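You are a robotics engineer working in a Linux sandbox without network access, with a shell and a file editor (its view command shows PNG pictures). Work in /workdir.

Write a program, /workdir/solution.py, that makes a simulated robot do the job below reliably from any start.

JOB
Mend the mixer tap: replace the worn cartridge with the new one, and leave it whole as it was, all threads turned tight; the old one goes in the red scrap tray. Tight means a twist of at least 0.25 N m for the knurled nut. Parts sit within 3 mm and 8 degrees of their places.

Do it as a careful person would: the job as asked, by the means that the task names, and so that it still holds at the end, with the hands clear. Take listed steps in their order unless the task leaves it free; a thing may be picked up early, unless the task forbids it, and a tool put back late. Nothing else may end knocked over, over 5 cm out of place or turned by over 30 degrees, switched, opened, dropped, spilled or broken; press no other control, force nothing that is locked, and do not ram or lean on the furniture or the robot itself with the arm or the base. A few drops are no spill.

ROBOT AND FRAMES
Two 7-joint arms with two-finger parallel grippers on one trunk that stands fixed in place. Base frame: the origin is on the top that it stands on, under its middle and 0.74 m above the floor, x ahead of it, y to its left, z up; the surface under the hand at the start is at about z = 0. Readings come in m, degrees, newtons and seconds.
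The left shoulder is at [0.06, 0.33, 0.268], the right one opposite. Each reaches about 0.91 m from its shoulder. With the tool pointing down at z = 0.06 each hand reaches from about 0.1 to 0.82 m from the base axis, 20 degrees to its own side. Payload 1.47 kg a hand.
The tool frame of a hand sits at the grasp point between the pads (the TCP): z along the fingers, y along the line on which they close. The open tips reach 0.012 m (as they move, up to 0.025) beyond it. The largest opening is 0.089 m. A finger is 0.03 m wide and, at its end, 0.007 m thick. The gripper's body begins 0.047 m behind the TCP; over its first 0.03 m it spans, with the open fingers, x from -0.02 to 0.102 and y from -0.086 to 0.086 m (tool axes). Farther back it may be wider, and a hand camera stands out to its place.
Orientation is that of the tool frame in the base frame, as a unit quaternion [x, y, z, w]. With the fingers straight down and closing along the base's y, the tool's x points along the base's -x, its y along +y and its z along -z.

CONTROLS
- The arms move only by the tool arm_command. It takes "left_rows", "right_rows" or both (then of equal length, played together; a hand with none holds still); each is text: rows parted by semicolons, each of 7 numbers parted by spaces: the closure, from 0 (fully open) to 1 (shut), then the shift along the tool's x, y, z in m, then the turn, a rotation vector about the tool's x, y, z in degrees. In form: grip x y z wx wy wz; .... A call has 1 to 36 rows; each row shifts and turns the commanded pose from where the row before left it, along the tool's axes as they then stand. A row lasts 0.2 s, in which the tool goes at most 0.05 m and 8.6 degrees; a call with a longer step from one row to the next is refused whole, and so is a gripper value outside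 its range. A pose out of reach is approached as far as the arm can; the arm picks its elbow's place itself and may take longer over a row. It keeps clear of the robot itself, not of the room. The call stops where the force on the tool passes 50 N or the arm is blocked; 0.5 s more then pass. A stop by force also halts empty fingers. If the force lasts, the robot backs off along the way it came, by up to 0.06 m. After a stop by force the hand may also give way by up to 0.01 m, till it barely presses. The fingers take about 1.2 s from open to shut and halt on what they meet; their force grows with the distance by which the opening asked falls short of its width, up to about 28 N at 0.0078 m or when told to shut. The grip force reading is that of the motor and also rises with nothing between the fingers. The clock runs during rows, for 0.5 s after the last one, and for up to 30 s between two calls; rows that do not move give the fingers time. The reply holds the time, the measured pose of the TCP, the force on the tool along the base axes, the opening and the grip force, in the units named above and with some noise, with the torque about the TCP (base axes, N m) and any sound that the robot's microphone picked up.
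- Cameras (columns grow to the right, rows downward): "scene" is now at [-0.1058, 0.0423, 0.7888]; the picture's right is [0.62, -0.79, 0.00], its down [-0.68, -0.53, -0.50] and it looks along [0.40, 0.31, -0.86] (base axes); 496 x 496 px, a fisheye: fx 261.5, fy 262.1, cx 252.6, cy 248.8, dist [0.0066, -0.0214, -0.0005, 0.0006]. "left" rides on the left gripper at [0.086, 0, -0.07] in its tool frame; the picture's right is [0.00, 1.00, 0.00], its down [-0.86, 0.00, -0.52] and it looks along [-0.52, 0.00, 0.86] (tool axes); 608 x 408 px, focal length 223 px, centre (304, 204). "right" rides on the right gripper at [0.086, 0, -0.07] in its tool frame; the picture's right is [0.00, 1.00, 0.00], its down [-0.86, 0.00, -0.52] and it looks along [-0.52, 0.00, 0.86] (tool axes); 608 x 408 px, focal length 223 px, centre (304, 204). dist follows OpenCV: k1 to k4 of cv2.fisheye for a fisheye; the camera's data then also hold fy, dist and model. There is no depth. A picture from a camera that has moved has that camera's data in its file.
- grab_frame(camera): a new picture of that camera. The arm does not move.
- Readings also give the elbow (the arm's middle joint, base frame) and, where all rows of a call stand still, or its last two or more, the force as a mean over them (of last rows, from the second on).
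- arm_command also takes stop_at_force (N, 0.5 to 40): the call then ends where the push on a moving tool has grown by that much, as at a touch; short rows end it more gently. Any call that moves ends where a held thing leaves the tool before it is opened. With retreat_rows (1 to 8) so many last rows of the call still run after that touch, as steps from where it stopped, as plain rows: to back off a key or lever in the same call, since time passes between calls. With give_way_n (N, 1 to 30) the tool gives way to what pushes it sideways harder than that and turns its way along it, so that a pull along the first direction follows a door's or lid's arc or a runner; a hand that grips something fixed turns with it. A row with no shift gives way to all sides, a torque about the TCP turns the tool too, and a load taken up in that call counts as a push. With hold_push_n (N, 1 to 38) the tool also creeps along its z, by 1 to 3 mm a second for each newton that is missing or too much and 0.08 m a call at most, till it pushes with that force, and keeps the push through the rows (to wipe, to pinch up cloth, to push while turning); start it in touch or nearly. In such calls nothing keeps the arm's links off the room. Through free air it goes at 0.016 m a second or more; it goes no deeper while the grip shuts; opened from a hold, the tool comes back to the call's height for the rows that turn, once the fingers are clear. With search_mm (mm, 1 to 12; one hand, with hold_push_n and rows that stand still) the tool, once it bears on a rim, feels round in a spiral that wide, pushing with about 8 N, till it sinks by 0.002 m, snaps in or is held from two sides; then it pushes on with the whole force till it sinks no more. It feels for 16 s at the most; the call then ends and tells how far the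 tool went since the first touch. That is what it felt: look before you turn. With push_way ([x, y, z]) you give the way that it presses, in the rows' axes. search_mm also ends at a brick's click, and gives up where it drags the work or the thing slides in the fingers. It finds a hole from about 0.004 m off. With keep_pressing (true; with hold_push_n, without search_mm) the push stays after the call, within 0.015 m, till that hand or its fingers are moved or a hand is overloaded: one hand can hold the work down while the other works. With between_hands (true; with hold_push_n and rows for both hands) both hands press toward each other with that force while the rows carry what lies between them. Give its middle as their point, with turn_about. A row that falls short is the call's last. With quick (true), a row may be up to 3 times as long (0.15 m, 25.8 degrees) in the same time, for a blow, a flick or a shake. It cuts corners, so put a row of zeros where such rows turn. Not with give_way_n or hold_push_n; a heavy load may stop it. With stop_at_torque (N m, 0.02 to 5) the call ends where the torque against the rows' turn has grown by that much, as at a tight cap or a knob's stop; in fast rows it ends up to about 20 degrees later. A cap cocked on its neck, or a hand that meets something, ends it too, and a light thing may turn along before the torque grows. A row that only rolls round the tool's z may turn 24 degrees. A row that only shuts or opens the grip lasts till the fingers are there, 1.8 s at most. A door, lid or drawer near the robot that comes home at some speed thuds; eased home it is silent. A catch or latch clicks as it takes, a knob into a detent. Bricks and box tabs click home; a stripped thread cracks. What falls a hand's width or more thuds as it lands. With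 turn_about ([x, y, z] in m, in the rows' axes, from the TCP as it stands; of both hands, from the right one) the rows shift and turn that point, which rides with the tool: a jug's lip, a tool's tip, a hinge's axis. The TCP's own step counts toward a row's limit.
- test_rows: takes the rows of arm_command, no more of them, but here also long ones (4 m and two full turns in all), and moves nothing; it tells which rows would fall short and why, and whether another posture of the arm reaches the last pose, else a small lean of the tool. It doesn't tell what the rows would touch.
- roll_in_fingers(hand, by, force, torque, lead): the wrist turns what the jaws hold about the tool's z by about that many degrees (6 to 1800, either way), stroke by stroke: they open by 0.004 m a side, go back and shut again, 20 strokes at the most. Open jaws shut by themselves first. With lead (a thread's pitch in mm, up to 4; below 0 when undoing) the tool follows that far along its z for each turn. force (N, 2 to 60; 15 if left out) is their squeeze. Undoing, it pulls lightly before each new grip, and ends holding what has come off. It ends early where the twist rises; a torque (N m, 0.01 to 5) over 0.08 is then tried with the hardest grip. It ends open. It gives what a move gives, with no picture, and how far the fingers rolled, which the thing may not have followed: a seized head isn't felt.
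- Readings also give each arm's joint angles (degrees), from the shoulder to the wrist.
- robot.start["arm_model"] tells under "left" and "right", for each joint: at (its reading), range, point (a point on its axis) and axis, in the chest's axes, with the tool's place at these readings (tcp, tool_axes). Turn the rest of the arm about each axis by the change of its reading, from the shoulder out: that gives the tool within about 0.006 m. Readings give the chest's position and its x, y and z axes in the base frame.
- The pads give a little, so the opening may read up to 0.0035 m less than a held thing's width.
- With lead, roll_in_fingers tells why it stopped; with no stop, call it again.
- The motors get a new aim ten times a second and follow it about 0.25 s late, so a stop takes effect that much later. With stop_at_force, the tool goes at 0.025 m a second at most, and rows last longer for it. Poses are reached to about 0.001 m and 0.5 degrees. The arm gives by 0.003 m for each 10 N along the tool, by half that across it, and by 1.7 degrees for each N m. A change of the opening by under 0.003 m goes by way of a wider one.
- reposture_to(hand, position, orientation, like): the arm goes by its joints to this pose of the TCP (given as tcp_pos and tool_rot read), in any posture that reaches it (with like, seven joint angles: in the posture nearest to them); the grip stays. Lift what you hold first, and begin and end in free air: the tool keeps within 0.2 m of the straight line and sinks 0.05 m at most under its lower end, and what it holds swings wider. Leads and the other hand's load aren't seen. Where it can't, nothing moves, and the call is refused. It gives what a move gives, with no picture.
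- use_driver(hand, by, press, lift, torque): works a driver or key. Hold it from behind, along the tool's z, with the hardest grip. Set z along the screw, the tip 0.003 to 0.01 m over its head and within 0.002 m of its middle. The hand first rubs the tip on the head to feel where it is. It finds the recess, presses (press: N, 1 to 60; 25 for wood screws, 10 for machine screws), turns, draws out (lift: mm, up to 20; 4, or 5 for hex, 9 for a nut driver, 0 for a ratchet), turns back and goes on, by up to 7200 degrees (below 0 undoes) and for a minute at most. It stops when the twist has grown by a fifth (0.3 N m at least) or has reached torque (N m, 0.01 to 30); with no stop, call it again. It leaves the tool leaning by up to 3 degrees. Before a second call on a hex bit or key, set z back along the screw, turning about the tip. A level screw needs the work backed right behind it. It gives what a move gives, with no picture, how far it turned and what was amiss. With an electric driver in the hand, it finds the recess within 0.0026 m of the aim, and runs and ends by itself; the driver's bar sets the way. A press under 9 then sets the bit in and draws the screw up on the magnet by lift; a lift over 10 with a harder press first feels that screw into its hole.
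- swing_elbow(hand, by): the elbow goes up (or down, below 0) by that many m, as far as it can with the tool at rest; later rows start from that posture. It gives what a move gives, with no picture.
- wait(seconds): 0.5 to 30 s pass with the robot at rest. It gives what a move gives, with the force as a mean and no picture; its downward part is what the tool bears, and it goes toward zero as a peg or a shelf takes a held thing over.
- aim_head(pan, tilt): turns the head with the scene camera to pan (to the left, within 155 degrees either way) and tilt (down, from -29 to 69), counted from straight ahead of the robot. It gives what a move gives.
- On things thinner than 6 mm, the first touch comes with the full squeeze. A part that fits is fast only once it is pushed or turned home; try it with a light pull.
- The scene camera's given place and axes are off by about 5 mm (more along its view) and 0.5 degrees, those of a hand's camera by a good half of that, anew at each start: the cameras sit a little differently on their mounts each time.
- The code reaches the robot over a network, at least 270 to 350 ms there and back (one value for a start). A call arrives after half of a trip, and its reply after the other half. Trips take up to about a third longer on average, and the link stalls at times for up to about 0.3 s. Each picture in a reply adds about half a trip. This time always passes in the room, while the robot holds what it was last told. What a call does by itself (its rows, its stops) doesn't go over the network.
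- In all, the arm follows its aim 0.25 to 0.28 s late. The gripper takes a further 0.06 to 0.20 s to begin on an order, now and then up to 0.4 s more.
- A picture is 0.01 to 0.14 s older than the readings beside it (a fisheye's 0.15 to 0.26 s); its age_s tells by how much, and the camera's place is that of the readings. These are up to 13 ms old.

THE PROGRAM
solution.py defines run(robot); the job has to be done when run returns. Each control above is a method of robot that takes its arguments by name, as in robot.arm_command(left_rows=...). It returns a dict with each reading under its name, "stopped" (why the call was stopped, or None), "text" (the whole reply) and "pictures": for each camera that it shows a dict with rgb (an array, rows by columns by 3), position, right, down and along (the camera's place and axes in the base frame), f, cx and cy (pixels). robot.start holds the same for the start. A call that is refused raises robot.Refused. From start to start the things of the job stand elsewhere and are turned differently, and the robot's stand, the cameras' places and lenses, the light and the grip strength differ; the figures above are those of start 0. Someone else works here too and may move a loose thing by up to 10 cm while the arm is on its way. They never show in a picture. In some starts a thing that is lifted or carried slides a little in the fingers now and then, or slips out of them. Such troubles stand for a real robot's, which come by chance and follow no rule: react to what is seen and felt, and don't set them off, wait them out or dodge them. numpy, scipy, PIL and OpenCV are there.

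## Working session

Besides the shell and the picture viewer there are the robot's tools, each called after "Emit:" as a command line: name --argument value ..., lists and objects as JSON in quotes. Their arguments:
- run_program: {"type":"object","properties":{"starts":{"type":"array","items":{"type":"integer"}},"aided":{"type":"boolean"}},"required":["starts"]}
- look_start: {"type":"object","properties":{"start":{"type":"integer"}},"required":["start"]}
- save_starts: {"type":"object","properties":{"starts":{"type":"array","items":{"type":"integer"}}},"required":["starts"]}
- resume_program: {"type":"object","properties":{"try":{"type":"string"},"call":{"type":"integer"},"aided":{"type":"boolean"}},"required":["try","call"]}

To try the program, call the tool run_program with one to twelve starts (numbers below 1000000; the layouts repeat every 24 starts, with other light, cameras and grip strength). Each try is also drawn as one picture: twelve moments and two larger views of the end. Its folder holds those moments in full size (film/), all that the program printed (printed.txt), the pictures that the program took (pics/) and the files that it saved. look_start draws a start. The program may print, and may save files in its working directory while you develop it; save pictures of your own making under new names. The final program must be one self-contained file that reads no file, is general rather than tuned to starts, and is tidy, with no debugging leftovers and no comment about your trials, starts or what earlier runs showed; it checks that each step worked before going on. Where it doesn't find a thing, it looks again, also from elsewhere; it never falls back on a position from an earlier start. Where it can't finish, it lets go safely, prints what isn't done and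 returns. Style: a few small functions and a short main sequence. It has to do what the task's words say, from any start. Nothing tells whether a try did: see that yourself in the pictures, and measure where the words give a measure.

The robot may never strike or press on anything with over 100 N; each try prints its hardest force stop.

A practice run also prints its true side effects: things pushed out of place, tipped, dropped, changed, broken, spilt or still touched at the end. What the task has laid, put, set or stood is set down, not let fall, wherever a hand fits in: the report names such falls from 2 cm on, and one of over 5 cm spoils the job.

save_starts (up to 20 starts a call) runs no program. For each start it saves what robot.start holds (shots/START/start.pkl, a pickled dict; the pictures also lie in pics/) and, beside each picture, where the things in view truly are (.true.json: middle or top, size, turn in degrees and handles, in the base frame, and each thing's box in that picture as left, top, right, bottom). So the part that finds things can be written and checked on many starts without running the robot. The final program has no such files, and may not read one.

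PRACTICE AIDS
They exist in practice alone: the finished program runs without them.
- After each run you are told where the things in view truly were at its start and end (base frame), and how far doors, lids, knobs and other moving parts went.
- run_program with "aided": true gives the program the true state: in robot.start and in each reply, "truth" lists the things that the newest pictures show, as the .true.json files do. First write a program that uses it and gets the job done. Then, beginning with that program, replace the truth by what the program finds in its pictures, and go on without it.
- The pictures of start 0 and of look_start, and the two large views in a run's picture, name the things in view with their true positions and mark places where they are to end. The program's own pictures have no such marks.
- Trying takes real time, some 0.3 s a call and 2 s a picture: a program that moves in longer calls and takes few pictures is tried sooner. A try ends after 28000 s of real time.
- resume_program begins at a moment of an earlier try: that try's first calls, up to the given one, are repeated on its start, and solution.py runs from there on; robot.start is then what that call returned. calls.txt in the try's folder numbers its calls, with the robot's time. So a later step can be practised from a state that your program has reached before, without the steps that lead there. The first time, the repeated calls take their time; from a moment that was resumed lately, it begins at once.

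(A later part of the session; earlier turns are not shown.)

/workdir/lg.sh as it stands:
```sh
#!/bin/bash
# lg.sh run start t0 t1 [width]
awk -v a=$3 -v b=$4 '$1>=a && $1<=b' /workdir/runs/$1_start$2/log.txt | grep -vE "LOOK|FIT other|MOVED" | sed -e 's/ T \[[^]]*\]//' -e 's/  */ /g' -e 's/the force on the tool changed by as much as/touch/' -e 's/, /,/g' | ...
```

Emit:
run_program --starts '[228,229,230,231,232,233,234,235,236,237,238,239]'

```text
start 228: the program ran to its end; ended at 751 s after 345 calls; force stops 0; side effects: none; picture: runs/042_start228/film.png
truly, at the start (base frame, m): new cartridge middle [0.072, -0.09, 0.035], turned 177.0 degrees; tap handle middle [0.235, -0.152, 0.15], turned -90.0 degrees; trim dome middle [0.235, -0.12, 0.117], turned -90.0 degrees; scrap top [0.105, -0.68, 0.004], turned -94.0 degrees; leaflet middle [0.544, -0.181, 0.133], turned -70.0 degrees; red scrap tray middle [0.105, -0.68, 0.015], turned -94.0 degrees
truly, at the end (base frame, m): tap handle middle [0.236, -0.152, 0.15], turned -90.0 degrees; trim dome middle [0.235, -0.12, 0.117], turned 79.0 degrees; worn cartridge middle [0.107, -0.679, 0.039], turned -157.0 degrees; scrap top [0.105, -0.68, 0.004], turned -94.0 degrees
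['580:fit trim dome: the trim dome slipped from the fingers', '750:The tap is mended.'] cpu 34 t 750

start 229: the program ran to its end; ended at 756 s after 353 calls; force stops 0; side effects: none; picture: runs/042_start229/film.png
truly, at the start (base frame, m): new cartridge middle [0.703, 0.096, 0.035], turned -36.0 degrees; tap handle middle [0.548, 0.065, 0.15], turned 180.0 degrees; trim dome middle [0.58, 0.065, 0.117], turned 180.0 degrees; scrap top [0.02, 0.195, 0.004], turned 176.0 degrees; leaflet middle [0.551, -0.21, 0.133], turned -161.0 degrees
truly, at the end (base frame, m): tap handle middle [0.547, 0.064, 0.15], turned -180.0 degrees; trim dome middle [0.58, 0.065, 0.117], turned 180.0 degrees; worn cartridge middle [0.022, 0.201, 0.039], turned 154.0 degrees; scrap top [0.02, 0.195, 0.004], turned 176.0 degrees
['755:The tap is mended.'] cpu 32 t 755

start 230: the program ran to its end; ended at 810 s after 363 calls; force stops 0; side effects: none; picture: runs/042_start230/film.png
truly, at the start (base frame, m): new cartridge middle [0.184, -0.313, 0.035], turned -112.0 degrees; tap handle middle [0.115, -0.098, 0.15], turned 90.0 degrees; trim dome middle [0.115, -0.13, 0.117], turned 90.0 degrees; scrap top [0.245, 0.43, 0.004], turned 86.0 degrees
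truly, at the end (base frame, m): new cartridge middle [0.115, -0.13, 0.114], turned 91.0 degrees; tap handle middle [0.115, -0.098, 0.15], turned 91.0 degrees; knurled nut middle [0.115, -0.13, 0.113], turned -109.0 degrees; trim dome middle [0.115, -0.13, 0.117], turned 90.0 degrees; worn cartridge middle [0.247, 0.433, 0.039], turned 106.0 degrees; scrap top [0.245, 0.43, 0.004], turned 86.0 degrees
['809:The tap is mended.'] cpu 38 t 809

start 231: the program ran to its end; ended at 1052 s after 483 calls; force stops 0; side effects: none; picture: runs/042_start231/film.png
truly, at the start (base frame, m): new cartridge middle [0.565, -0.078, 0.035], turned 175.0 degrees; tap handle middle [0.548, 0.065, 0.15], turned 180.0 degrees; trim dome middle [0.58, 0.065, 0.117], turned 180.0 degrees; scrap top [0.02, 0.195, 0.004], turned 176.0 degrees; leaflet middle [0.569, -0.319, 0.133], turned -175.0 degrees
truly, at the end (base frame, m): tap handle middle [0.547, 0.065, 0.15], turned 179.0 degrees; trim dome middle [0.58, 0.065, 0.117], turned -176.0 degrees; worn cartridge middle [-0.003, 0.192, 0.022], turned -91.0 degrees; scrap top [0.02, 0.195, 0.004], turned 176.0 degrees
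['284:scrap worn cartridge: the worn cartridge slipped from the fingers', '363:scrap worn cartridge: the worn cartridge slipped from the fingers', '500:fit new cartridge: the new cartridge slid in the fingers and was put back', '551:fit new cartridge: the new cartridge is not where it was', '1052:The tap is mended.'] cpu 52 t 1052

start 232: the program ran to its end; ended at 803 s after 374 calls; force stops 0; side effects: none; picture: runs/042_start232/film.png
truly, at the start (base frame, m): new cartridge middle [0.255, -0.325, 0.035], turned -174.0 degrees; tap handle middle [0.165, -0.148, 0.15], turned 90.0 degrees; trim dome middle [0.165, -0.18, 0.117], turned 90.0 degrees; scrap top [0.295, 0.38, 0.004], turned 86.0 degrees
truly, at the end (base frame, m): tap handle middle [0.165, -0.148, 0.15], turned 89.0 degrees; trim dome middle [0.165, -0.18, 0.117], turned 90.0 degrees; worn cartridge middle [0.297, 0.386, 0.039], turned -16.0 degrees; scrap top [0.295, 0.38, 0.004], turned 86.0 degrees
['803:The tap is mended.'] cpu 32 t 803

start 233: the program ran to its end; ended at 702 s after 327 calls; force stops 0; side effects: none; picture: runs/042_start233/film.png
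truly, at the start (base frame, m): new cartridge middle [0.317, 0.132, 0.035], turned 178.0 degrees; tap handle middle [0.165, 0.152, 0.15], turned 90.0 degrees; trim dome middle [0.165, 0.12, 0.117], turned 90.0 degrees; scrap top [0.295, 0.68, 0.004], turned 86.0 degrees; red scrap tray middle [0.295, 0.68, 0.015], turned 86.0 degrees
truly, at the end (base frame, m): tap handle middle [0.165, 0.152, 0.15], turned 90.0 degrees; trim dome middle [0.165, 0.12, 0.117], turned 86.0 degrees
['701:The tap is mended.'] cpu 25 t 701

start 234: the program ran to its end; ended at 824 s after 371 calls; force stops 0; side effects: none; picture: runs/042_start234/film.png
truly, at the start (base frame, m): new cartridge middle [0.762, 0.039, 0.035], turned -79.0 degrees; tap handle middle [0.548, 0.065, 0.15], turned 180.0 degrees; trim dome middle [0.58, 0.065, 0.117], turned 180.0 degrees; scrap top [0.02, 0.195, 0.004], turned 176.0 degrees; leaflet middle [0.6, -0.237, 0.133], turned 165.0 degrees
truly, at the end (base frame, m): tap handle middle [0.548, 0.065, 0.15], turned 179.0 degrees; trim dome middle [0.58, 0.065, 0.117], turned -166.0 degrees; worn cartridge middle [0.024, 0.204, 0.039], turned -150.0 degrees; scrap top [0.02, 0.195, 0.004], turned 176.0 degrees
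['687:fit trim dome: the trim dome is not where it was', '823:The tap is mended.'] cpu 43 t 823

start 235: the program ran to its end; ended at 761 s after 320 calls; force stops 0; side effects: none; picture: runs/042_start235/film.png
truly, at the start (base frame, m): new cartridge middle [0.622, 0.183, 0.035], turned 59.0 degrees; tap handle middle [0.548, 0.065, 0.15], turned -180.0 degrees; trim dome middle [0.58, 0.065, 0.117], turned 180.0 degrees; scrap top [0.02, 0.195, 0.004], turned 176.0 degrees; leaflet middle [0.697, -0.142, 0.133], turned -177.0 degrees
truly, at the end (base frame, m): tap handle middle [0.548, 0.064, 0.15], turned -179.0 degrees; trim dome middle [0.58, 0.065, 0.117], turned -180.0 degrees; worn cartridge middle [0.022, 0.203, 0.039], turned 153.0 degrees; scrap top [0.02, 0.195, 0.004], turned 176.0 degrees
['658:fit handle: the handle is not where it was', '761:The tap is mended.'] cpu 32 t 761

start 236: the program ran to its end; ended at 719 s after 322 calls; force stops 0; side effects: none; picture: runs/042_start236/film.png
truly, at the start (base frame, m): new cartridge middle [0.311, 0.219, 0.035], turned 67.0 degrees; tap handle middle [0.185, -0.002, 0.15], turned -90.0 degrees; trim dome middle [0.185, 0.03, 0.117], turned -90.0 degrees; scrap top [0.055, -0.53, 0.004], turned -94.0 degrees; leaflet middle [0.533, 0.043, 0.133], turned -109.0 degrees
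truly, at the end (base frame, m): tap handle middle [0.185, -0.002, 0.15], turned -89.0 degrees; trim dome middle [0.185, 0.03, 0.117], turned -83.0 degrees; worn cartridge middle [0.064, -0.528, 0.039], turned -145.0 degrees; scrap top [0.055, -0.53, 0.004], turned -94.0 degrees
['718:The tap is mended.'] cpu 34 t 718

start 237: the program ran to its end; ended at 701 s after 329 calls; force stops 0; side effects: none; picture: runs/042_start237/film.png
truly, at the start (base frame, m): new cartridge middle [0.154, -0.03, 0.035], turned -133.0 degrees; tap handle middle [0.235, -0.152, 0.15], turned -90.0 degrees; trim dome middle [0.235, -0.12, 0.117], turned -90.0 degrees; scrap top [0.105, -0.68, 0.004], turned -94.0 degrees; leaflet middle [0.589, -0.235, 0.133], turned -106.0 degrees
truly, at the end (base frame, m): tap handle middle [0.236, -0.152, 0.15], turned -89.0 degrees; trim dome middle [0.235, -0.12, 0.117], turned -90.0 degrees; worn cartridge middle [0.105, -0.679, 0.039], turned -118.0 degrees; scrap top [0.105, -0.68, 0.004], turned -94.0 degrees
['700:The tap is mended.'] cpu 24 t 700

start 238: the program ran to its end; ended at 1026 s after 478 calls; force stops 0; side effects: none; picture: runs/042_start238/film.png
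truly, at the start (base frame, m): new cartridge middle [0.587, 0.235, 0.035], turned 96.0 degrees; tap handle middle [0.548, 0.065, 0.15], turned 180.0 degrees; trim dome middle [0.58, 0.065, 0.117], turned 180.0 degrees; scrap top [0.02, 0.195, 0.004], turned 176.0 degrees; leaflet middle [0.665, -0.178, 0.133], turned -162.0 degrees
truly, at the end (base frame, m): tap handle middle [0.548, 0.065, 0.15], turned 180.0 degrees; trim dome middle [0.58, 0.065, 0.117], turned 180.0 degrees; worn cartridge middle [0.022, 0.205, 0.039], turned 170.0 degrees; scrap top [0.02, 0.195, 0.004], turned 176.0 degrees
['107:remove handle: the handle slipped from the fingers', '452:fit knurled nut: the knurled nut slipped from the fingers', '724:fit handle: the handle slipped from the fingers', '1025:The tap is mended.'] cpu 47 t 1025

start 239: the program ran to its end; ended at 766 s after 342 calls; force stops 0; side effects: none; picture: runs/042_start239/film.png
truly, at the start (base frame, m): new cartridge middle [0.148, -0.227, 0.035], turned 86.0 degrees; tap handle middle [0.235, -0.152, 0.15], turned -90.0 degrees; trim dome middle [0.235, -0.12, 0.117], turned -90.0 degrees; scrap top [0.105, -0.68, 0.004], turned -94.0 degrees; leaflet middle [0.57, -0.179, 0.133], turned -80.0 degrees
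truly, at the end (base frame, m): tap handle middle [0.236, -0.152, 0.15], turned -88.0 degrees; trim dome middle [0.235, -0.12, 0.117], turned -87.0 degrees; worn cartridge middle [0.105, -0.679, 0.039], turned -111.0 degrees; scrap top [0.105, -0.68, 0.004], turned -94.0 degrees
['242:remove knurled nut: the knurled nut slipped from the fingers', '292:scrap worn cartridge: the worn cartridge slipped from the fingers', '765:The tap is mended.'] cpu 32 t 765
```

Emit:
run_program --starts '[240,241,242,243,244,245,246,247,248,249,250,251]'

```text
start 240: the program ran to its end; ended at 806 s after 369 calls; force stops 0; side effects: none; picture: runs/043_start240/film.png
truly, at the start (base frame, m): new cartridge middle [0.764, 0.199, 0.035], turned -131.0 degrees; tap handle middle [0.548, 0.065, 0.15], turned 180.0 degrees; trim dome middle [0.58, 0.065, 0.117], turned 180.0 degrees; scrap top [0.02, 0.195, 0.004], turned 176.0 degrees; leaflet middle [0.548, -0.216, 0.133], turned 162.0 degrees
truly, at the end (base frame, m): tap handle middle [0.548, 0.066, 0.15], turned 179.0 degrees; trim dome middle [0.58, 0.065, 0.117], turned 53.0 degrees; worn cartridge middle [0.024, 0.205, 0.039], turned -166.0 degrees; scrap top [0.02, 0.195, 0.004], turned 176.0 degrees
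['806:The tap is mended.'] cpu 34 t 806

start 241: the program ran to its end; ended at 898 s after 404 calls; force stops 0; side effects: none; picture: runs/043_start241/film.png
truly, at the start (base frame, m): new cartridge middle [0.654, 0.209, 0.035], turned -145.0 degrees; tap handle middle [0.548, 0.065, 0.15], turned 180.0 degrees; trim dome middle [0.58, 0.065, 0.117], turned 180.0 degrees; scrap top [0.02, 0.195, 0.004], turned 176.0 degrees; leaflet middle [0.606, -0.14, 0.133], turned -160.0 degrees
truly, at the end (base frame, m): tap handle middle [0.547, 0.065, 0.15], turned 179.0 degrees; trim dome middle [0.58, 0.065, 0.117], turned 178.0 degrees; worn cartridge middle [0.021, 0.205, 0.039], turned -11.0 degrees; scrap top [0.02, 0.195, 0.004], turned 176.0 degrees
['341:scrap worn cartridge: the worn cartridge slipped from the fingers', '743:fit handle: the handle slipped from the fingers', '796:fit handle: the handle slipped from the fingers', '897:The tap is mended.'] cpu 52 t 897

start 242: the program ran to its end; ended at 789 s after 345 calls; force stops 0; side effects: none; picture: runs/043_start242/film.png
truly, at the start (base frame, m): new cartridge middle [0.534, 0.164, 0.035], turned -47.0 degrees; tap handle middle [0.548, 0.065, 0.15], turned 180.0 degrees; trim dome middle [0.58, 0.065, 0.117], turned 180.0 degrees; scrap top [0.02, 0.195, 0.004], turned 176.0 degrees; leaflet middle [0.581, -0.182, 0.133], turned 162.0 degrees
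truly, at the end (base frame, m): tap handle middle [0.548, 0.064, 0.15], turned -179.0 degrees; trim dome middle [0.58, 0.065, 0.117], turned -175.0 degrees; worn cartridge middle [0.023, 0.205, 0.039], turned -165.0 degrees; scrap top [0.02, 0.195, 0.004], turned 176.0 degrees
['789:The tap is mended.'] cpu 27 t 789

start 243: the program ran to its end; ended at 796 s after 368 calls; force stops 0; side effects: none; picture: runs/043_start243/film.png
truly, at the start (base frame, m): new cartridge middle [0.615, 0.196, 0.035], turned 40.0 degrees; tap handle middle [0.548, 0.065, 0.15], turned -180.0 degrees; trim dome middle [0.58, 0.065, 0.117], turned 180.0 degrees; scrap top [0.02, 0.195, 0.004], turned 176.0 degrees; leaflet middle [0.693, -0.179, 0.133], turned -162.0 degrees
truly, at the end (base frame, m): tap handle middle [0.547, 0.065, 0.15], turned 180.0 degrees; trim dome middle [0.58, 0.065, 0.117], turned -170.0 degrees; worn cartridge middle [0.023, 0.202, 0.039], turned -151.0 degrees; scrap top [0.02, 0.195, 0.004], turned 176.0 degrees
['104:remove handle: the handle slipped from the fingers', '390:fit new cartridge: the new cartridge slipped from the fingers', '795:The tap is mended.'] cpu 39 t 795

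start 244: the program ran to its end; ended at 767 s after 351 calls; force stops 0; side effects: none; picture: runs/043_start244/film.png
truly, at the start (base frame, m): new cartridge middle [0.307, -0.239, 0.035], turned -2.0 degrees; tap handle middle [0.165, -0.148, 0.15], turned 90.0 degrees; trim dome middle [0.165, -0.18, 0.117], turned 90.0 degrees; scrap top [0.295, 0.38, 0.004], turned 86.0 degrees
truly, at the end (base frame, m): tap handle middle [0.165, -0.148, 0.15], turned 90.0 degrees; trim dome middle [0.165, -0.18, 0.117], turned 90.0 degrees; worn cartridge middle [0.299, 0.38, 0.039], turned 43.0 degrees; scrap top [0.295, 0.38, 0.004], turned 86.0 degrees
['289 REFUSED', '767:The tap is mended.'] cpu 31 t 767

start 245: the program ran to its end; ended at 934 s after 426 calls; force stops 0; side effects: none; picture: runs/043_start245/film.png
truly, at the start (base frame, m): new cartridge middle [0.199, 0.001, 0.035], turned -94.0 degrees; tap handle middle [0.274, -0.224, 0.15], turned -45.0 degrees; trim dome middle [0.251, -0.202, 0.117], turned -45.0 degrees; scrap top [0.555, -0.689, 0.004], turned -49.0 degrees; leaflet middle [0.508, -0.122, 0.133], turned -47.0 degrees; red scrap tray middle [0.555, -0.689, 0.015], turned -49.0 degrees
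truly, at the end (base frame, m): new cartridge middle [0.251, -0.201, 0.114], turned -45.0 degrees; tap handle middle [0.274, -0.224, 0.15], turned -45.0 degrees; trim dome middle [0.251, -0.202, 0.117], turned -42.0 degrees; worn cartridge middle [0.556, -0.69, 0.039], turned 96.0 degrees; scrap top [0.555, -0.689, 0.004], turned -49.0 degrees
['252:remove knurled nut: the knurled nut slipped from the fingers', '463:fit knurled nut: the knurled nut slipped from the fingers', '590:fit knurled nut: the knurled nut slipped from the fingers', '934:The tap is mended.'] cpu 33 t 934

start 246: the program ran to its end; ended at 748 s after 352 calls; force stops 0; side effects: none; picture: runs/043_start246/film.png
truly, at the start (base frame, m): new cartridge middle [0.335, -0.205, 0.035], turned -132.0 degrees; tap handle middle [0.165, -0.148, 0.15], turned 90.0 degrees; trim dome middle [0.165, -0.18, 0.117], turned 90.0 degrees; scrap top [0.295, 0.38, 0.004], turned 86.0 degrees
truly, at the end (base frame, m): tap handle middle [0.166, -0.147, 0.15], turned 89.0 degrees; trim dome middle [0.165, -0.18, 0.117], turned 90.0 degrees; worn cartridge middle [0.298, 0.38, 0.039], turned -65.0 degrees; scrap top [0.295, 0.38, 0.004], turned 86.0 degrees
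['748:The tap is mended.'] cpu 29 t 748

start 247: the program ran to its end; ended at 841 s after 376 calls; force stops 0; side effects: none; picture: runs/043_start247/film.png
truly, at the start (base frame, m): new cartridge middle [0.703, 0.023, 0.035], turned -96.0 degrees; tap handle middle [0.548, 0.065, 0.15], turned 180.0 degrees; trim dome middle [0.58, 0.065, 0.117], turned 180.0 degrees; scrap top [0.02, 0.195, 0.004], turned 176.0 degrees; leaflet middle [0.564, -0.177, 0.133], turned 163.0 degrees
truly, at the end (base frame, m): tap handle middle [0.548, 0.064, 0.15], turned -178.0 degrees; trim dome middle [0.58, 0.065, 0.117], turned -179.0 degrees; worn cartridge middle [0.024, 0.205, 0.039], turned -154.0 degrees; scrap top [0.02, 0.195, 0.004], turned 176.0 degrees
['361:fit new cartridge: the new cartridge slipped from the fingers', '841:The tap is mended.'] cpu 41 t 841

start 248: the program ran to its end; ended at 735 s after 345 calls; force stops 0; side effects: none; picture: runs/043_start248/film.png
truly, at the start (base frame, m): new cartridge middle [0.17, 0.006, 0.035], turned -15.0 degrees; tap handle middle [0.274, -0.224, 0.15], turned -45.0 degrees; trim dome middle [0.251, -0.202, 0.117], turned -45.0 degrees; scrap top [0.555, -0.689, 0.004], turned -49.0 degrees; leaflet middle [0.425, 0.024, 0.133], turned -40.0 degrees
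truly, at the end (base frame, m): tap handle middle [0.275, -0.224, 0.15], turned -43.0 degrees; trim dome middle [0.251, -0.202, 0.117], turned -47.0 degrees; worn cartridge middle [0.556, -0.691, 0.039], turned -81.0 degrees; scrap top [0.555, -0.689, 0.004], turned -49.0 degrees
['656:fit handle: the handle is not where it was', '735:The tap is mended.'] cpu 34 t 735

start 249: the program ran to its end; ended at 717 s after 334 calls; force stops 0; side effects: none; picture: runs/043_start249/film.png
truly, at the start (base frame, m): new cartridge middle [0.545, 0.216, 0.035], turned 96.0 degrees; tap handle middle [0.548, 0.065, 0.15], turned 180.0 degrees; trim dome middle [0.58, 0.065, 0.117], turned 180.0 degrees; scrap top [0.02, 0.195, 0.004], turned 176.0 degrees; leaflet middle [0.68, -0.254, 0.133], turned -162.0 degrees
truly, at the end (base frame, m): tap handle middle [0.547, 0.066, 0.15], turned 178.0 degrees; trim dome middle [0.58, 0.065, 0.117], turned -179.0 degrees; worn cartridge middle [0.024, 0.203, 0.039], turned -149.0 degrees; scrap top [0.02, 0.195, 0.004], turned 176.0 degrees
['716:The tap is mended.'] cpu 31 t 716

start 250: the program ran to its end; ended at 704 s after 309 calls; force stops 0; side effects: none; picture: runs/043_start250/film.png
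truly, at the start (base frame, m): new cartridge middle [0.118, -0.082, 0.035], turned 143.0 degrees; tap handle middle [0.115, 0.102, 0.15], turned 90.0 degrees; trim dome middle [0.115, 0.07, 0.117], turned 90.0 degrees; scrap top [0.245, 0.63, 0.004], turned 86.0 degrees; red scrap tray middle [0.245, 0.63, 0.015], turned 86.0 degrees
truly, at the end (base frame, m): tap handle middle [0.115, 0.102, 0.15], turned 91.0 degrees; trim dome middle [0.115, 0.07, 0.117], turned 91.0 degrees
['704:The tap is mended.'] cpu 34 t 704

start 251: the program ran to its end; ended at 992 s after 443 calls; force stops 0; side effects: none; picture: runs/043_start251/film.png
truly, at the start (base frame, m): new cartridge middle [0.126, 0.066, 0.035], turned 99.0 degrees; tap handle middle [0.235, -0.152, 0.15], turned -90.0 degrees; trim dome middle [0.235, -0.12, 0.117], turned -90.0 degrees; leaflet middle [0.535, -0.245, 0.133], turned -78.0 degrees
truly, at the end (base frame, m): tap handle middle [0.236, -0.152, 0.15], turned -89.0 degrees; trim dome middle [0.235, -0.12, 0.117], turned -91.0 degrees; worn cartridge middle [0.105, -0.68, 0.039], turned -113.0 degrees; scrap top [0.105, -0.68, 0.004], turned -94.0 degrees
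['353:fit new cartridge: the new cartridge slipped from the fingers', '692:fit handle: the handle slipped from the fingers', '839:fit handle: the handle slipped from the fingers', '992:The tap is mended.'] cpu 55 t 992
```

Emit:
run_program --starts '[252,253,254,255,256,257,258,259,260,261,262,263]'

```text
start 252: the program ran to its end; ended at 772 s after 354 calls; force stops 0; side effects: none; picture: runs/044_start252/film.png
truly, at the start (base frame, m): new cartridge middle [0.072, -0.09, 0.035], turned 177.0 degrees; tap handle middle [0.235, -0.152, 0.15], turned -90.0 degrees; trim dome middle [0.235, -0.12, 0.117], turned -90.0 degrees; leaflet middle [0.544, -0.181, 0.133], turned -70.0 degrees
truly, at the end (base frame, m): tap handle middle [0.236, -0.152, 0.15], turned -89.0 degrees; trim dome middle [0.235, -0.12, 0.117], turned -94.0 degrees; worn cartridge middle [0.105, -0.681, 0.039], turned -143.0 degrees; scrap top [0.105, -0.68, 0.004], turned -94.0 degrees
['309:scrap worn cartridge: the worn cartridge slipped from the fingers', '772:The tap is mended.'] cpu 29 t 772

start 253: the program ran to its end; ended at 727 s after 328 calls; force stops 0; side effects: none; picture: runs/044_start253/film.png
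truly, at the start (base frame, m): new cartridge middle [0.703, 0.096, 0.035], turned -36.0 degrees; tap handle middle [0.548, 0.065, 0.15], turned 180.0 degrees; trim dome middle [0.58, 0.065, 0.117], turned 180.0 degrees; scrap top [0.02, 0.195, 0.004], turned 176.0 degrees; leaflet middle [0.551, -0.21, 0.133], turned -161.0 degrees
truly, at the end (base frame, m): tap handle middle [0.548, 0.065, 0.15], turned 179.0 degrees; trim dome middle [0.58, 0.065, 0.117], turned -180.0 degrees; worn cartridge middle [0.023, 0.203, 0.039], turned 153.0 degrees; scrap top [0.02, 0.195, 0.004], turned 176.0 degrees
['727:The tap is mended.'] cpu 39 t 727

start 254: the program ran to its end; ended at 817 s after 358 calls; force stops 0; side effects: none; picture: runs/044_start254/film.png
truly, at the start (base frame, m): new cartridge middle [0.184, -0.313, 0.035], turned -112.0 degrees; tap handle middle [0.115, -0.098, 0.15], turned 90.0 degrees; trim dome middle [0.115, -0.13, 0.117], turned 90.0 degrees
truly, at the end (base frame, m): new cartridge middle [0.115, -0.13, 0.114], turned 90.0 degrees; tap handle middle [0.114, -0.098, 0.15], turned 90.0 degrees; knurled nut middle [0.115, -0.13, 0.113], turned -76.0 degrees; trim dome middle [0.115, -0.13, 0.117], turned 91.0 degrees; worn cartridge middle [0.243, 0.428, 0.039], turned 108.0 degrees; scrap top [0.245, 0.43, 0.004], turned 86.0 degrees
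['816:The tap is mended.'] cpu 39 t 816

start 255: the program ran to its end; ended at 1049 s after 432 calls; force stops 4, the hardest at 64 N; side effects: none; picture: runs/044_start255/film.png
truly, at the start (base frame, m): new cartridge middle [0.565, -0.078, 0.035], turned 175.0 degrees; tap handle middle [0.548, 0.065, 0.15], turned 180.0 degrees; trim dome middle [0.58, 0.065, 0.117], turned 180.0 degrees; scrap top [0.02, 0.195, 0.004], turned 176.0 degrees; leaflet middle [0.569, -0.319, 0.133], turned -175.0 degrees
truly, at the end (base frame, m): tap handle middle [0.547, 0.065, 0.15], turned 179.0 degrees; trim dome middle [0.58, 0.065, 0.117], turned 180.0 degrees; worn cartridge middle [0.021, 0.202, 0.039], turned -152.0 degrees; scrap top [0.02, 0.195, 0.004], turned 176.0 degrees
['106:remove handle: the handle slipped from the fingers', '862:fit handle: the left hand did not get through: stopped in row 4 (left hand): the force on the tool passed its ', '864:fit handle: the left hand did not get through: stopped in row 4 (left hand): the force on the tool passed its ', '865:fit handle: the left hand did not get through: stopped in row 3 (left hand): the force on the tool passed its ', '867:fit handle: the handle slipped from the fingers', '1049:The tap is mended.'] cpu 125 t 1049

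start 256: the program ran to its end; ended at 948 s after 428 calls; force stops 0; side effects: none; picture: runs/044_start256/film.png
truly, at the start (base frame, m): new cartridge middle [0.255, -0.325, 0.035], turned -174.0 degrees; tap handle middle [0.165, -0.148, 0.15], turned 90.0 degrees; trim dome middle [0.165, -0.18, 0.117], turned 90.0 degrees; scrap top [0.295, 0.38, 0.004], turned 86.0 degrees
truly, at the end (base frame, m): tap handle middle [0.165, -0.147, 0.15], turned 90.0 degrees; trim dome middle [0.165, -0.18, 0.117], turned 92.0 degrees; worn cartridge middle [0.299, 0.374, 0.039], turned 36.0 degrees; scrap top [0.295, 0.38, 0.004], turned 86.0 degrees
['471:fit new cartridge: the new cartridge slipped from the fingers', '948:The tap is mended.'] cpu 40 t 948

start 257: the program ran to its end; ended at 648 s after 299 calls; force stops 0; side effects: none; picture: runs/044_start257/film.png
truly, at the start (base frame, m): new cartridge middle [0.317, 0.132, 0.035], turned 178.0 degrees; tap handle middle [0.165, 0.152, 0.15], turned 90.0 degrees; trim dome middle [0.165, 0.12, 0.117], turned 90.0 degrees; scrap top [0.295, 0.68, 0.004], turned 86.0 degrees
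truly, at the end (base frame, m): tap handle middle [0.166, 0.153, 0.15], turned 89.0 degrees; trim dome middle [0.165, 0.12, 0.117], turned 89.0 degrees
['648:The tap is mended.'] cpu 29 t 648

start 258: the program ran to its end; ended at 845 s after 376 calls; force stops 0; side effects: none; picture: runs/044_start258/film.png
truly, at the start (base frame, m): new cartridge middle [0.762, 0.039, 0.035], turned -79.0 degrees; tap handle middle [0.548, 0.065, 0.15], turned 180.0 degrees; trim dome middle [0.58, 0.065, 0.117], turned 180.0 degrees; scrap top [0.02, 0.195, 0.004], turned 176.0 degrees; leaflet middle [0.6, -0.237, 0.133], turned 165.0 degrees
truly, at the end (base frame, m): tap handle middle [0.548, 0.064, 0.15], turned -178.0 degrees; trim dome middle [0.58, 0.065, 0.117], turned 179.0 degrees; worn cartridge middle [0.023, 0.203, 0.039], turned 168.0 degrees; scrap top [0.02, 0.195, 0.004], turned 176.0 degrees
['296:remove knurled nut: the knurled nut slipped from the fingers', '844:The tap is mended.'] cpu 47 t 844

start 259: the program ran to its end; ended at 941 s after 394 calls; force stops 0; side effects: none; picture: runs/044_start259/film.png
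truly, at the start (base frame, m): new cartridge middle [0.622, 0.183, 0.035], turned 59.0 degrees; tap handle middle [0.548, 0.065, 0.15], turned 180.0 degrees; trim dome middle [0.58, 0.065, 0.117], turned 180.0 degrees; scrap top [0.02, 0.195, 0.004], turned 176.0 degrees; leaflet middle [0.697, -0.142, 0.133], turned -177.0 degrees
truly, at the end (base frame, m): tap handle middle [0.547, 0.065, 0.15], turned -180.0 degrees; trim dome middle [0.58, 0.065, 0.117], turned 176.0 degrees; worn cartridge middle [0.025, 0.203, 0.039], turned 153.0 degrees; scrap top [0.02, 0.195, 0.004], turned 176.0 degrees
['93:remove handle: the handle slipped from the fingers', '390:fit new cartridge: the new cartridge is not where it was', '741:fit trim dome: the trim dome does not sit on its seat', '941:The tap is mended.'] cpu 61 t 941

start 260: the program ran to its end; ended at 785 s after 362 calls; force stops 0; side effects: none; picture: runs/044_start260/film.png
truly, at the start (base frame, m): new cartridge middle [0.311, 0.219, 0.035], turned 67.0 degrees; tap handle middle [0.185, -0.002, 0.15], turned -90.0 degrees; trim dome middle [0.185, 0.03, 0.117], turned -90.0 degrees; leaflet middle [0.533, 0.043, 0.133], turned -109.0 degrees
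truly, at the end (base frame, m): tap handle middle [0.185, -0.002, 0.15], turned -91.0 degrees; trim dome middle [0.185, 0.03, 0.117], turned -91.0 degrees; worn cartridge middle [0.063, -0.53, 0.039], turned -18.0 degrees; scrap top [0.055, -0.53, 0.004], turned -94.0 degrees
['785:The tap is mended.'] cpu 30 t 785

start 261: the program ran to its end; ended at 744 s after 364 calls; force stops 0; side effects: none; picture: runs/044_start261/film.png
truly, at the start (base frame, m): new cartridge middle [0.154, -0.03, 0.035], turned -133.0 degrees; tap handle middle [0.235, -0.152, 0.15], turned -90.0 degrees; trim dome middle [0.235, -0.12, 0.117], turned -90.0 degrees; leaflet middle [0.589, -0.235, 0.133], turned -106.0 degrees
truly, at the end (base frame, m): tap handle middle [0.235, -0.152, 0.15], turned -90.0 degrees; trim dome middle [0.235, -0.12, 0.117], turned -107.0 degrees; worn cartridge middle [0.105, -0.68, 0.039], turned -117.0 degrees; scrap top [0.105, -0.68, 0.004], turned -94.0 degrees
['337:fit new cartridge: the new cartridge is not where it was', '596:fit trim dome: the trim dome slipped from the fingers', '740 REFUSED', '744:The tap is mended.'] cpu 35 t 744

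start 262: the program ran to its end; ended at 726 s after 324 calls; force stops 0; side effects: none; picture: runs/044_start262/film.png
truly, at the start (base frame, m): new cartridge middle [0.587, 0.235, 0.035], turned 96.0 degrees; tap handle middle [0.548, 0.065, 0.15], turned -180.0 degrees; trim dome middle [0.58, 0.065, 0.117], turned 180.0 degrees; scrap top [0.02, 0.195, 0.004], turned 176.0 degrees; leaflet middle [0.665, -0.178, 0.133], turned -162.0 degrees
truly, at the end (base frame, m): tap handle middle [0.548, 0.065, 0.15], turned -180.0 degrees; trim dome middle [0.58, 0.065, 0.117], turned -178.0 degrees; worn cartridge middle [0.021, 0.203, 0.039], turned 152.0 degrees; scrap top [0.02, 0.195, 0.004], turned 176.0 degrees
['3 REFUSED', '725:The tap is mended.'] cpu 37 t 725

start 263: the program ran to its end; ended at 670 s after 312 calls; force stops 0; side effects: none; picture: runs/044_start263/film.png
truly, at the start (base frame, m): new cartridge middle [0.148, -0.227, 0.035], turned 86.0 degrees; tap handle middle [0.235, -0.152, 0.15], turned -90.0 degrees; trim dome middle [0.235, -0.12, 0.117], turned -90.0 degrees; leaflet middle [0.57, -0.179, 0.133], turned -80.0 degrees
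truly, at the end (base frame, m): tap handle middle [0.234, -0.152, 0.15], turned -91.0 degrees; trim dome middle [0.235, -0.12, 0.117], turned -92.0 degrees; worn cartridge middle [0.106, -0.68, 0.039], turned -117.0 degrees; scrap top [0.105, -0.68, 0.004], turned -94.0 degrees
['669:The tap is mended.'] cpu 30 t 669
```

```bash
cd /workdir; ./lg.sh 044 255 100 200 150 | grep -E "SEARCH|PRINT|PRESS|STEP"; ./lg.sh 044 255 815 900 230 | sed -e 's/ J \[[^]]*\]//'
```

```text
 106.6 PRINT remove handle: the handle slipped from the fingers
 123.0 PRESS handle proud -6.4
 127.7 SEARCH handle score 0.11 at [0.6403 0.0969 0. ] (no truth)
 151.3 SEARCH handle score 0.15 at [ 0.6019 -0.0005 0. ] (no truth)
 172.3 SEARCH handle score 0.29 at [0.3979 0.0768 0. ] (no truth)
 179.0 SEARCH handle score 0.11 at [0.4586 0.379 0. ] (no truth)
 190.2 SEARCH handle score 0.14 at [0.6272 0.1101 0. ] (no truth)
 822.2 reposture_to l [0.423,-0.0947,0.2298] h -49.2 lean 0.1 F [-0.1,0.2,0.6] w 0.0888 
 822.2 SEARCH handle score 0.20 at [0.3954 0.0782 0. ] (no truth)
 833.3 reposture_to l [0.4535,0.2483,0.2304] h -11.5 lean 0.1 F [0.2,0.9,0.3] w 0.0888 
 833.3 SEARCH handle score 0.31 at [0.398 0.0767 0. ] (no truth)
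 833.3 PICK handle left
 838.8 fingers l [0.4537,0.2476,0.2302] h -11.6 lean 0.2 F [0.01,0.0,-0.16] w 0.071 
 841.2 reposture_to l [0.3984,0.0775,0.2301] h -25.2 lean 0.4 F [0.3,0.0,1.0] w 0.071 
 849.0 move l [0.3981,0.0755,0.0882] h -25.2 lean 0.3 F [0.6,-0.5,0.1] w 0.071 
 849.0 FIT score 0.07 at [0.4026 0.0902 0. ] (no truth)
 849.0 FIT score 0.10 at [0.4135 0.0827 0. ] (no truth)
 849.0 FIT score 0.09 at [0.3798 0.0939 0. ] (no truth)
 849.0 FIT score 0.05 at [0.41 0.0879 0. ] (no truth)
 854.2 move l [0.3947,0.075,0.0882] h -24.0 lean 0.1 F [0.8,-1.0,0.4] w 0.071 
 857.5 feel l [0.3953,0.0749,0.0614] h -24.0 lean 0.2 F [0.0,0.2,-0.3] w 0.071 stopped in row 12 (left hand): touch 
 859.0 move l [0.3947,0.0752,0.0636] h -24.0 lean 0.2 F [-0.1,0.2,-0.5] w 0.071 
 861.1 fingers l [0.3927,0.0701,0.0638] h -24.6 lean 0.7 F [-2.01,-5.05,0.0] w 0.0228 
 862.8 move l [0.3916,0.071,0.0665] h -24.6 lean 2.3 F [4.1,-10.8,-19.9] w 0.0228 stopped in row 4 (left hand): the force on the tool passed its limit at 55 
 862.8 PRINT fit handle: the left hand did not get through: stopped in row 4 (left hand): the force on the tool passed its limit at 55 N (the readings are from after the stop); the commanded pose is now the measured one
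 864.3 move l [0.3897,0.0715,0.0697] h -24.3 lean 4.0 F [0.3,0.3,-0.6] w 0.0228 stopped in row 4 (left hand): the force on the tool passed its limit at 64 
 864.3 PRINT fit handle: the left hand did not get through: stopped in row 4 (left hand): the force on the tool passed its limit at 64 N (the readings are from after the stop); the commanded pose is now the measured one
 865.7 move l [0.389,0.0718,0.0703] h -24.1 lean 5.5 F [0.8,-0.5,-0.1] w 0.0223 stopped in row 3 (left hand): the force on the tool passed its limit at 50 
 865.7 PRINT fit handle: the left hand did not get through: stopped in row 3 (left hand): the force on the tool passed its limit at 50 N (the readings are from after the stop); the commanded pose is now the measured one
 867.3 move l [0.3808,0.0751,0.0798] h -24.3 lean 7.8 F [-3.8,2.4,2.8] w 0.0 stopped in row 3 (left hand): the force on the tool passed its limit at 50 
 867.3 PRINT fit handle: the handle slipped from the fingers
 869.2 fingers l [0.3807,0.0751,0.0799] h -24.3 lean 7.5 F [-0.25,0.31,0.13] w 0.016 
 871.6 move l [0.3821,0.0744,0.2299] h -24.2 lean 0.2 F [-0.1,-0.2,-0.5] w 0.016 
 873.1 fingers l [0.3821,0.0744,0.2295] h -24.2 lean 0.2 F [0.05,0.03,-0.07] w 0.0 
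 876.2 reposture_to l [0.5798,0.064,0.2299] h 246.5 lean 0.2 F [0.1,-0.3,0.2] w 0.0 
 878.1 move l [0.5791,0.0642,0.2071] h 246.6 lean 0.4 F [-0.5,-0.2,0.0] w 0.0 
 881.4 feel l [0.5805,0.0639,0.1775] h 246.6 lean 0.2 F [0.0,-0.8,0.0] w 0.0 
 883.2 move l [0.5801,0.0646,0.2308] h 246.6 lean 0.1 F [-0.1,0.0,-0.5] w 0.0 
 883.2 PRESS handle proud -7.0
 885.7 fingers l [0.5802,0.0645,0.2303] h 246.6 lean 0.0 F [-0.1,-0.04,-0.32] w 0.0883 
 888.6 reposture_to l [0.3817,0.0744,0.2299] h -38.5 lean 0.2 F [0.4,-0.3,0.0] w 0.0883 
 888.6 SEARCH handle score 0.09 at [0.4058 0.0517 0. ] (no truth)
 899.0 reposture_to l [0.4241,-0.0935,0.2299] h -49.2 lean 0.1 F [-0.1,0.4,0.6] w 0.0883 
 899.0 SEARCH handle score 0.21 at [0.3956 0.0784 0. ] (no truth)
 899.0 PICK handle left
```

```bash
cd /workdir; ./lg.sh 044 259 690 830 200 | sed -e 's/ J \[[^]]*\]//' | grep -vE "^ *[0-9.]+ (fingers|reposture_to)"; grep -E "trim dome|FIT score" runs/043_start240/log.txt | tail -16 | cut -c1-120; grep LOOK runs/044_start255/log.txt | awk '$1>815 && $1<900'
```

```text
 690.0 feel l [0.5801,0.0649,0.1379] h -0.1 lean 0.9 F [-0.3,-0.3,1.3] w 0.0539 stopped in row 2 (left hand): touch w
 697.2 nudge l [0.581,0.0646,0.1367] h 1.0 lean 0.8 F [-0.86,0.45,7.65] w 0.0539 the left tool went since the first touch: [0.001,0.0,-0.0009] stopped in row 3 (left hand): it 
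 698.6 feel l [0.581,0.0646,0.1367] h 1.0 lean 0.8 F [-0.6,0.0,0.9] w 0.0539 stopped in row 3 (left hand): touch w
 705.0 nudge l [0.5808,0.0647,0.1365] h 1.0 lean 1.4 F [-0.65,0.06,7.07] w 0.0539 the left tool went since the first touch: [-0.0002,0.0001,-0.0002] stopped in row 3 (left hand
 706.3 feel l [0.5808,0.0647,0.1365] h 1.1 lean 1.4 F [-0.9,-0.6,0.3] w 0.0539 stopped in row 2 (left hand): touch w
 723.8 nudge l [0.5825,0.0651,0.1347] h 1.5 lean 1.3 F [-0.05,-1.09,6.85] w 0.0539 the left tool went since the first touch: [0.0019,0.0002,-0.0019] 
 727.8 move l [0.5815,0.07,0.2263] h 1.4 lean 0.3 F [-0.8,-0.2,-1.4] w 0.07 
 734.2 move l [0.5793,0.0637,0.2075] h -88.4 lean 0.3 F [-0.6,0.2,1.0] w 0.032 
 735.7 move l [0.5794,0.064,0.2092] h -88.9 lean 0.5 F [0.7,-0.7,-0.5] w 0.032 
 740.2 feel l [0.5795,0.0633,0.1672] h -88.9 lean 0.4 F [-2.4,0.9,0.8] w 0.0323 stopped in row 18 (left hand): touch 
 741.9 move l [0.5796,0.0644,0.2294] h -88.9 lean 0.2 F [0.1,0.2,-0.1] w 0.0322 
 741.9 PRESS trim dome proud 12.7
 741.9 PRINT fit trim dome: the trim dome does not sit on its seat
 744.9 move l [0.5791,0.0636,0.2086] h -88.9 lean 0.2 F [-0.2,-0.7,0.6] w 0.0322 
 749.4 feel l [0.5787,0.0625,0.1662] h -88.9 lean 0.1 F [-2.5,0.5,1.8] w 0.0325 stopped in row 19 (left hand): touch 
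 751.1 move l [0.5783,0.0631,0.2305] h -88.9 lean 0.2 F [0.0,-0.3,0.8] w 0.0319 
 751.1 PRESS trim dome proud 11.7
 751.1 PICK trim dome left
 760.0 move l [0.5799,0.0648,0.1787] h 31.3 lean 0.1 F [-0.3,-0.1,0.3] w 0.0888 
 761.8 move l [0.5794,0.0631,0.1794] h 31.3 lean 0.1 F [-0.4,0.0,-0.3] w 0.0888 
 766.3 feel l [0.5799,0.063,0.1349] h 31.3 lean 0.2 F [-0.1,0.2,-0.4] w 0.0888 
 767.8 move l [0.5787,0.0633,0.1351] h 31.3 lean 0.6 F [-0.6,0.3,0.8] w 0.0888 
 769.3 move l [0.5798,0.0647,0.1337] h 31.6 lean 0.2 F [0.6,0.8,0.7] w 0.0888 
 773.8 move l [0.5798,0.0642,0.1823] h 31.6 lean 0.1 F [0.4,-0.7,0.6] w 0.0548 
 775.7 move l [0.5803,0.0637,0.1857] h 30.2 lean 0.1 F [-0.7,0.5,-0.6] w 0.0548 
 777.1 move l [0.5787,0.0634,0.1866] h 30.2 lean 0.1 F [-0.1,-1.0,0.0] w 0.0548 
 778.6 move l [0.5795,0.0644,0.1865] h 29.7 lean 0.1 F [-0.3,-0.9,-0.1] w 0.0548 
 784.2 feel l [0.579,0.0641,0.1286] h 29.7 lean 0.2 F [-0.2,1.0,0.8] w 0.0528 stopped in row 23 (left hand): touch 
 787.6 move l [0.5793,0.0643,0.2302] h 29.7 lean 0.2 F [0.4,-0.5,-0.1] w 0.0691 
 794.9 move l [0.5792,0.0634,0.2088] h 269.5 lean 0.2 F [1.0,-0.7,0.3] w 0.0321 
 800.4 feel l [0.5803,0.0632,0.1546] h 269.5 lean 0.1 F [-1.4,0.6,1.6] w 0.0321 heard: snap stopped in row 23 (left hand): touch 
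 802.2 move l [0.5789,0.0632,0.2297] h 269.5 lean 0.0 F [-0.4,-0.2,0.2] w 0.0321 
 802.2 PRESS trim dome proud 0.1
 802.2 STEP fit trim dome True
 806.8 SEARCH handle score 0.30 at [0.241 0.065 0. ] (no truth)
 806.8 PICK handle left
 820.2 move l [0.2412,0.0657,0.088] h 13.7 lean 0.1 F [-0.5,0.5,-0.3] w 0.0707 
 820.2 FIT score 0.13 at [0.2359 0.0611 0. ] (no truth)
 820.2 FIT score 0.14 at [0.2439 0.0604 0. ] (no truth)
 820.2 FIT score 0.18 at [0.2407 0.0644 0. ] (no truth)
 820.2 FIT score 0.14 at [0.237 0.0658 0. ] (no truth)
 827.6 feel l [0.2414,0.0635,0.0431] h 13.7 lean 0.0 F [-0.3,-0.3,-0.2] w 0.0707 
 829.1 move l [0.2409,0.0653,0.0431] h 13.7 lean 0.0 F [-0.4,1.3,0.0] w 0.0707 
 642.3 PICK trim dome left
 654.0 FIT score 0.02 at [0.4227 0.1897 0.    ] (no truth)
 654.0 FIT score 0.14 at [0.4225 0.1842 0.    ] (no truth)
 654.0 FIT score 0.03 at [0.4307 0.1889 0.    ] (no truth)
 669.0 FIT score 0.33 at [0.3941 0.173  0.    ] (no truth)
 669.0 FIT score 0.04 at [0.4309 0.2275 0.    ] (no truth)
 669.0 FIT score 0.20 at [0.3984 0.182  0.    ] (no truth)
 683.6 FIT score 0.41 at [0.3939 0.1741 0.    ] (no truth)
 683.6 FIT score 0.21 at [0.4016 0.1869 0.    ] (no truth)
 683.6 FIT score 0.18 at [0.3983 0.1781 0.    ] (no truth)
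 732.5 PRESS trim dome proud -0.2
 732.5 STEP fit trim dome True
 750.8 FIT score 0.33 at [0.2986 0.1476 0.    ] (no truth)
 750.8 FIT score 0.14 at [0.2964 0.1411 0.    ] (no truth)
 750.8 FIT score 0.13 at [0.2959 0.1414 0.    ] (no truth)
 750.8 FIT score 0.23 at [0.2969 0.1435 0.    ] (no truth)
 822.2 LOOK 37 peek
 833.3 LOOK 38 peek
 849.0 LOOK 39 approach
 888.6 LOOK 40 peek
 899.0 LOOK 41 peek
```

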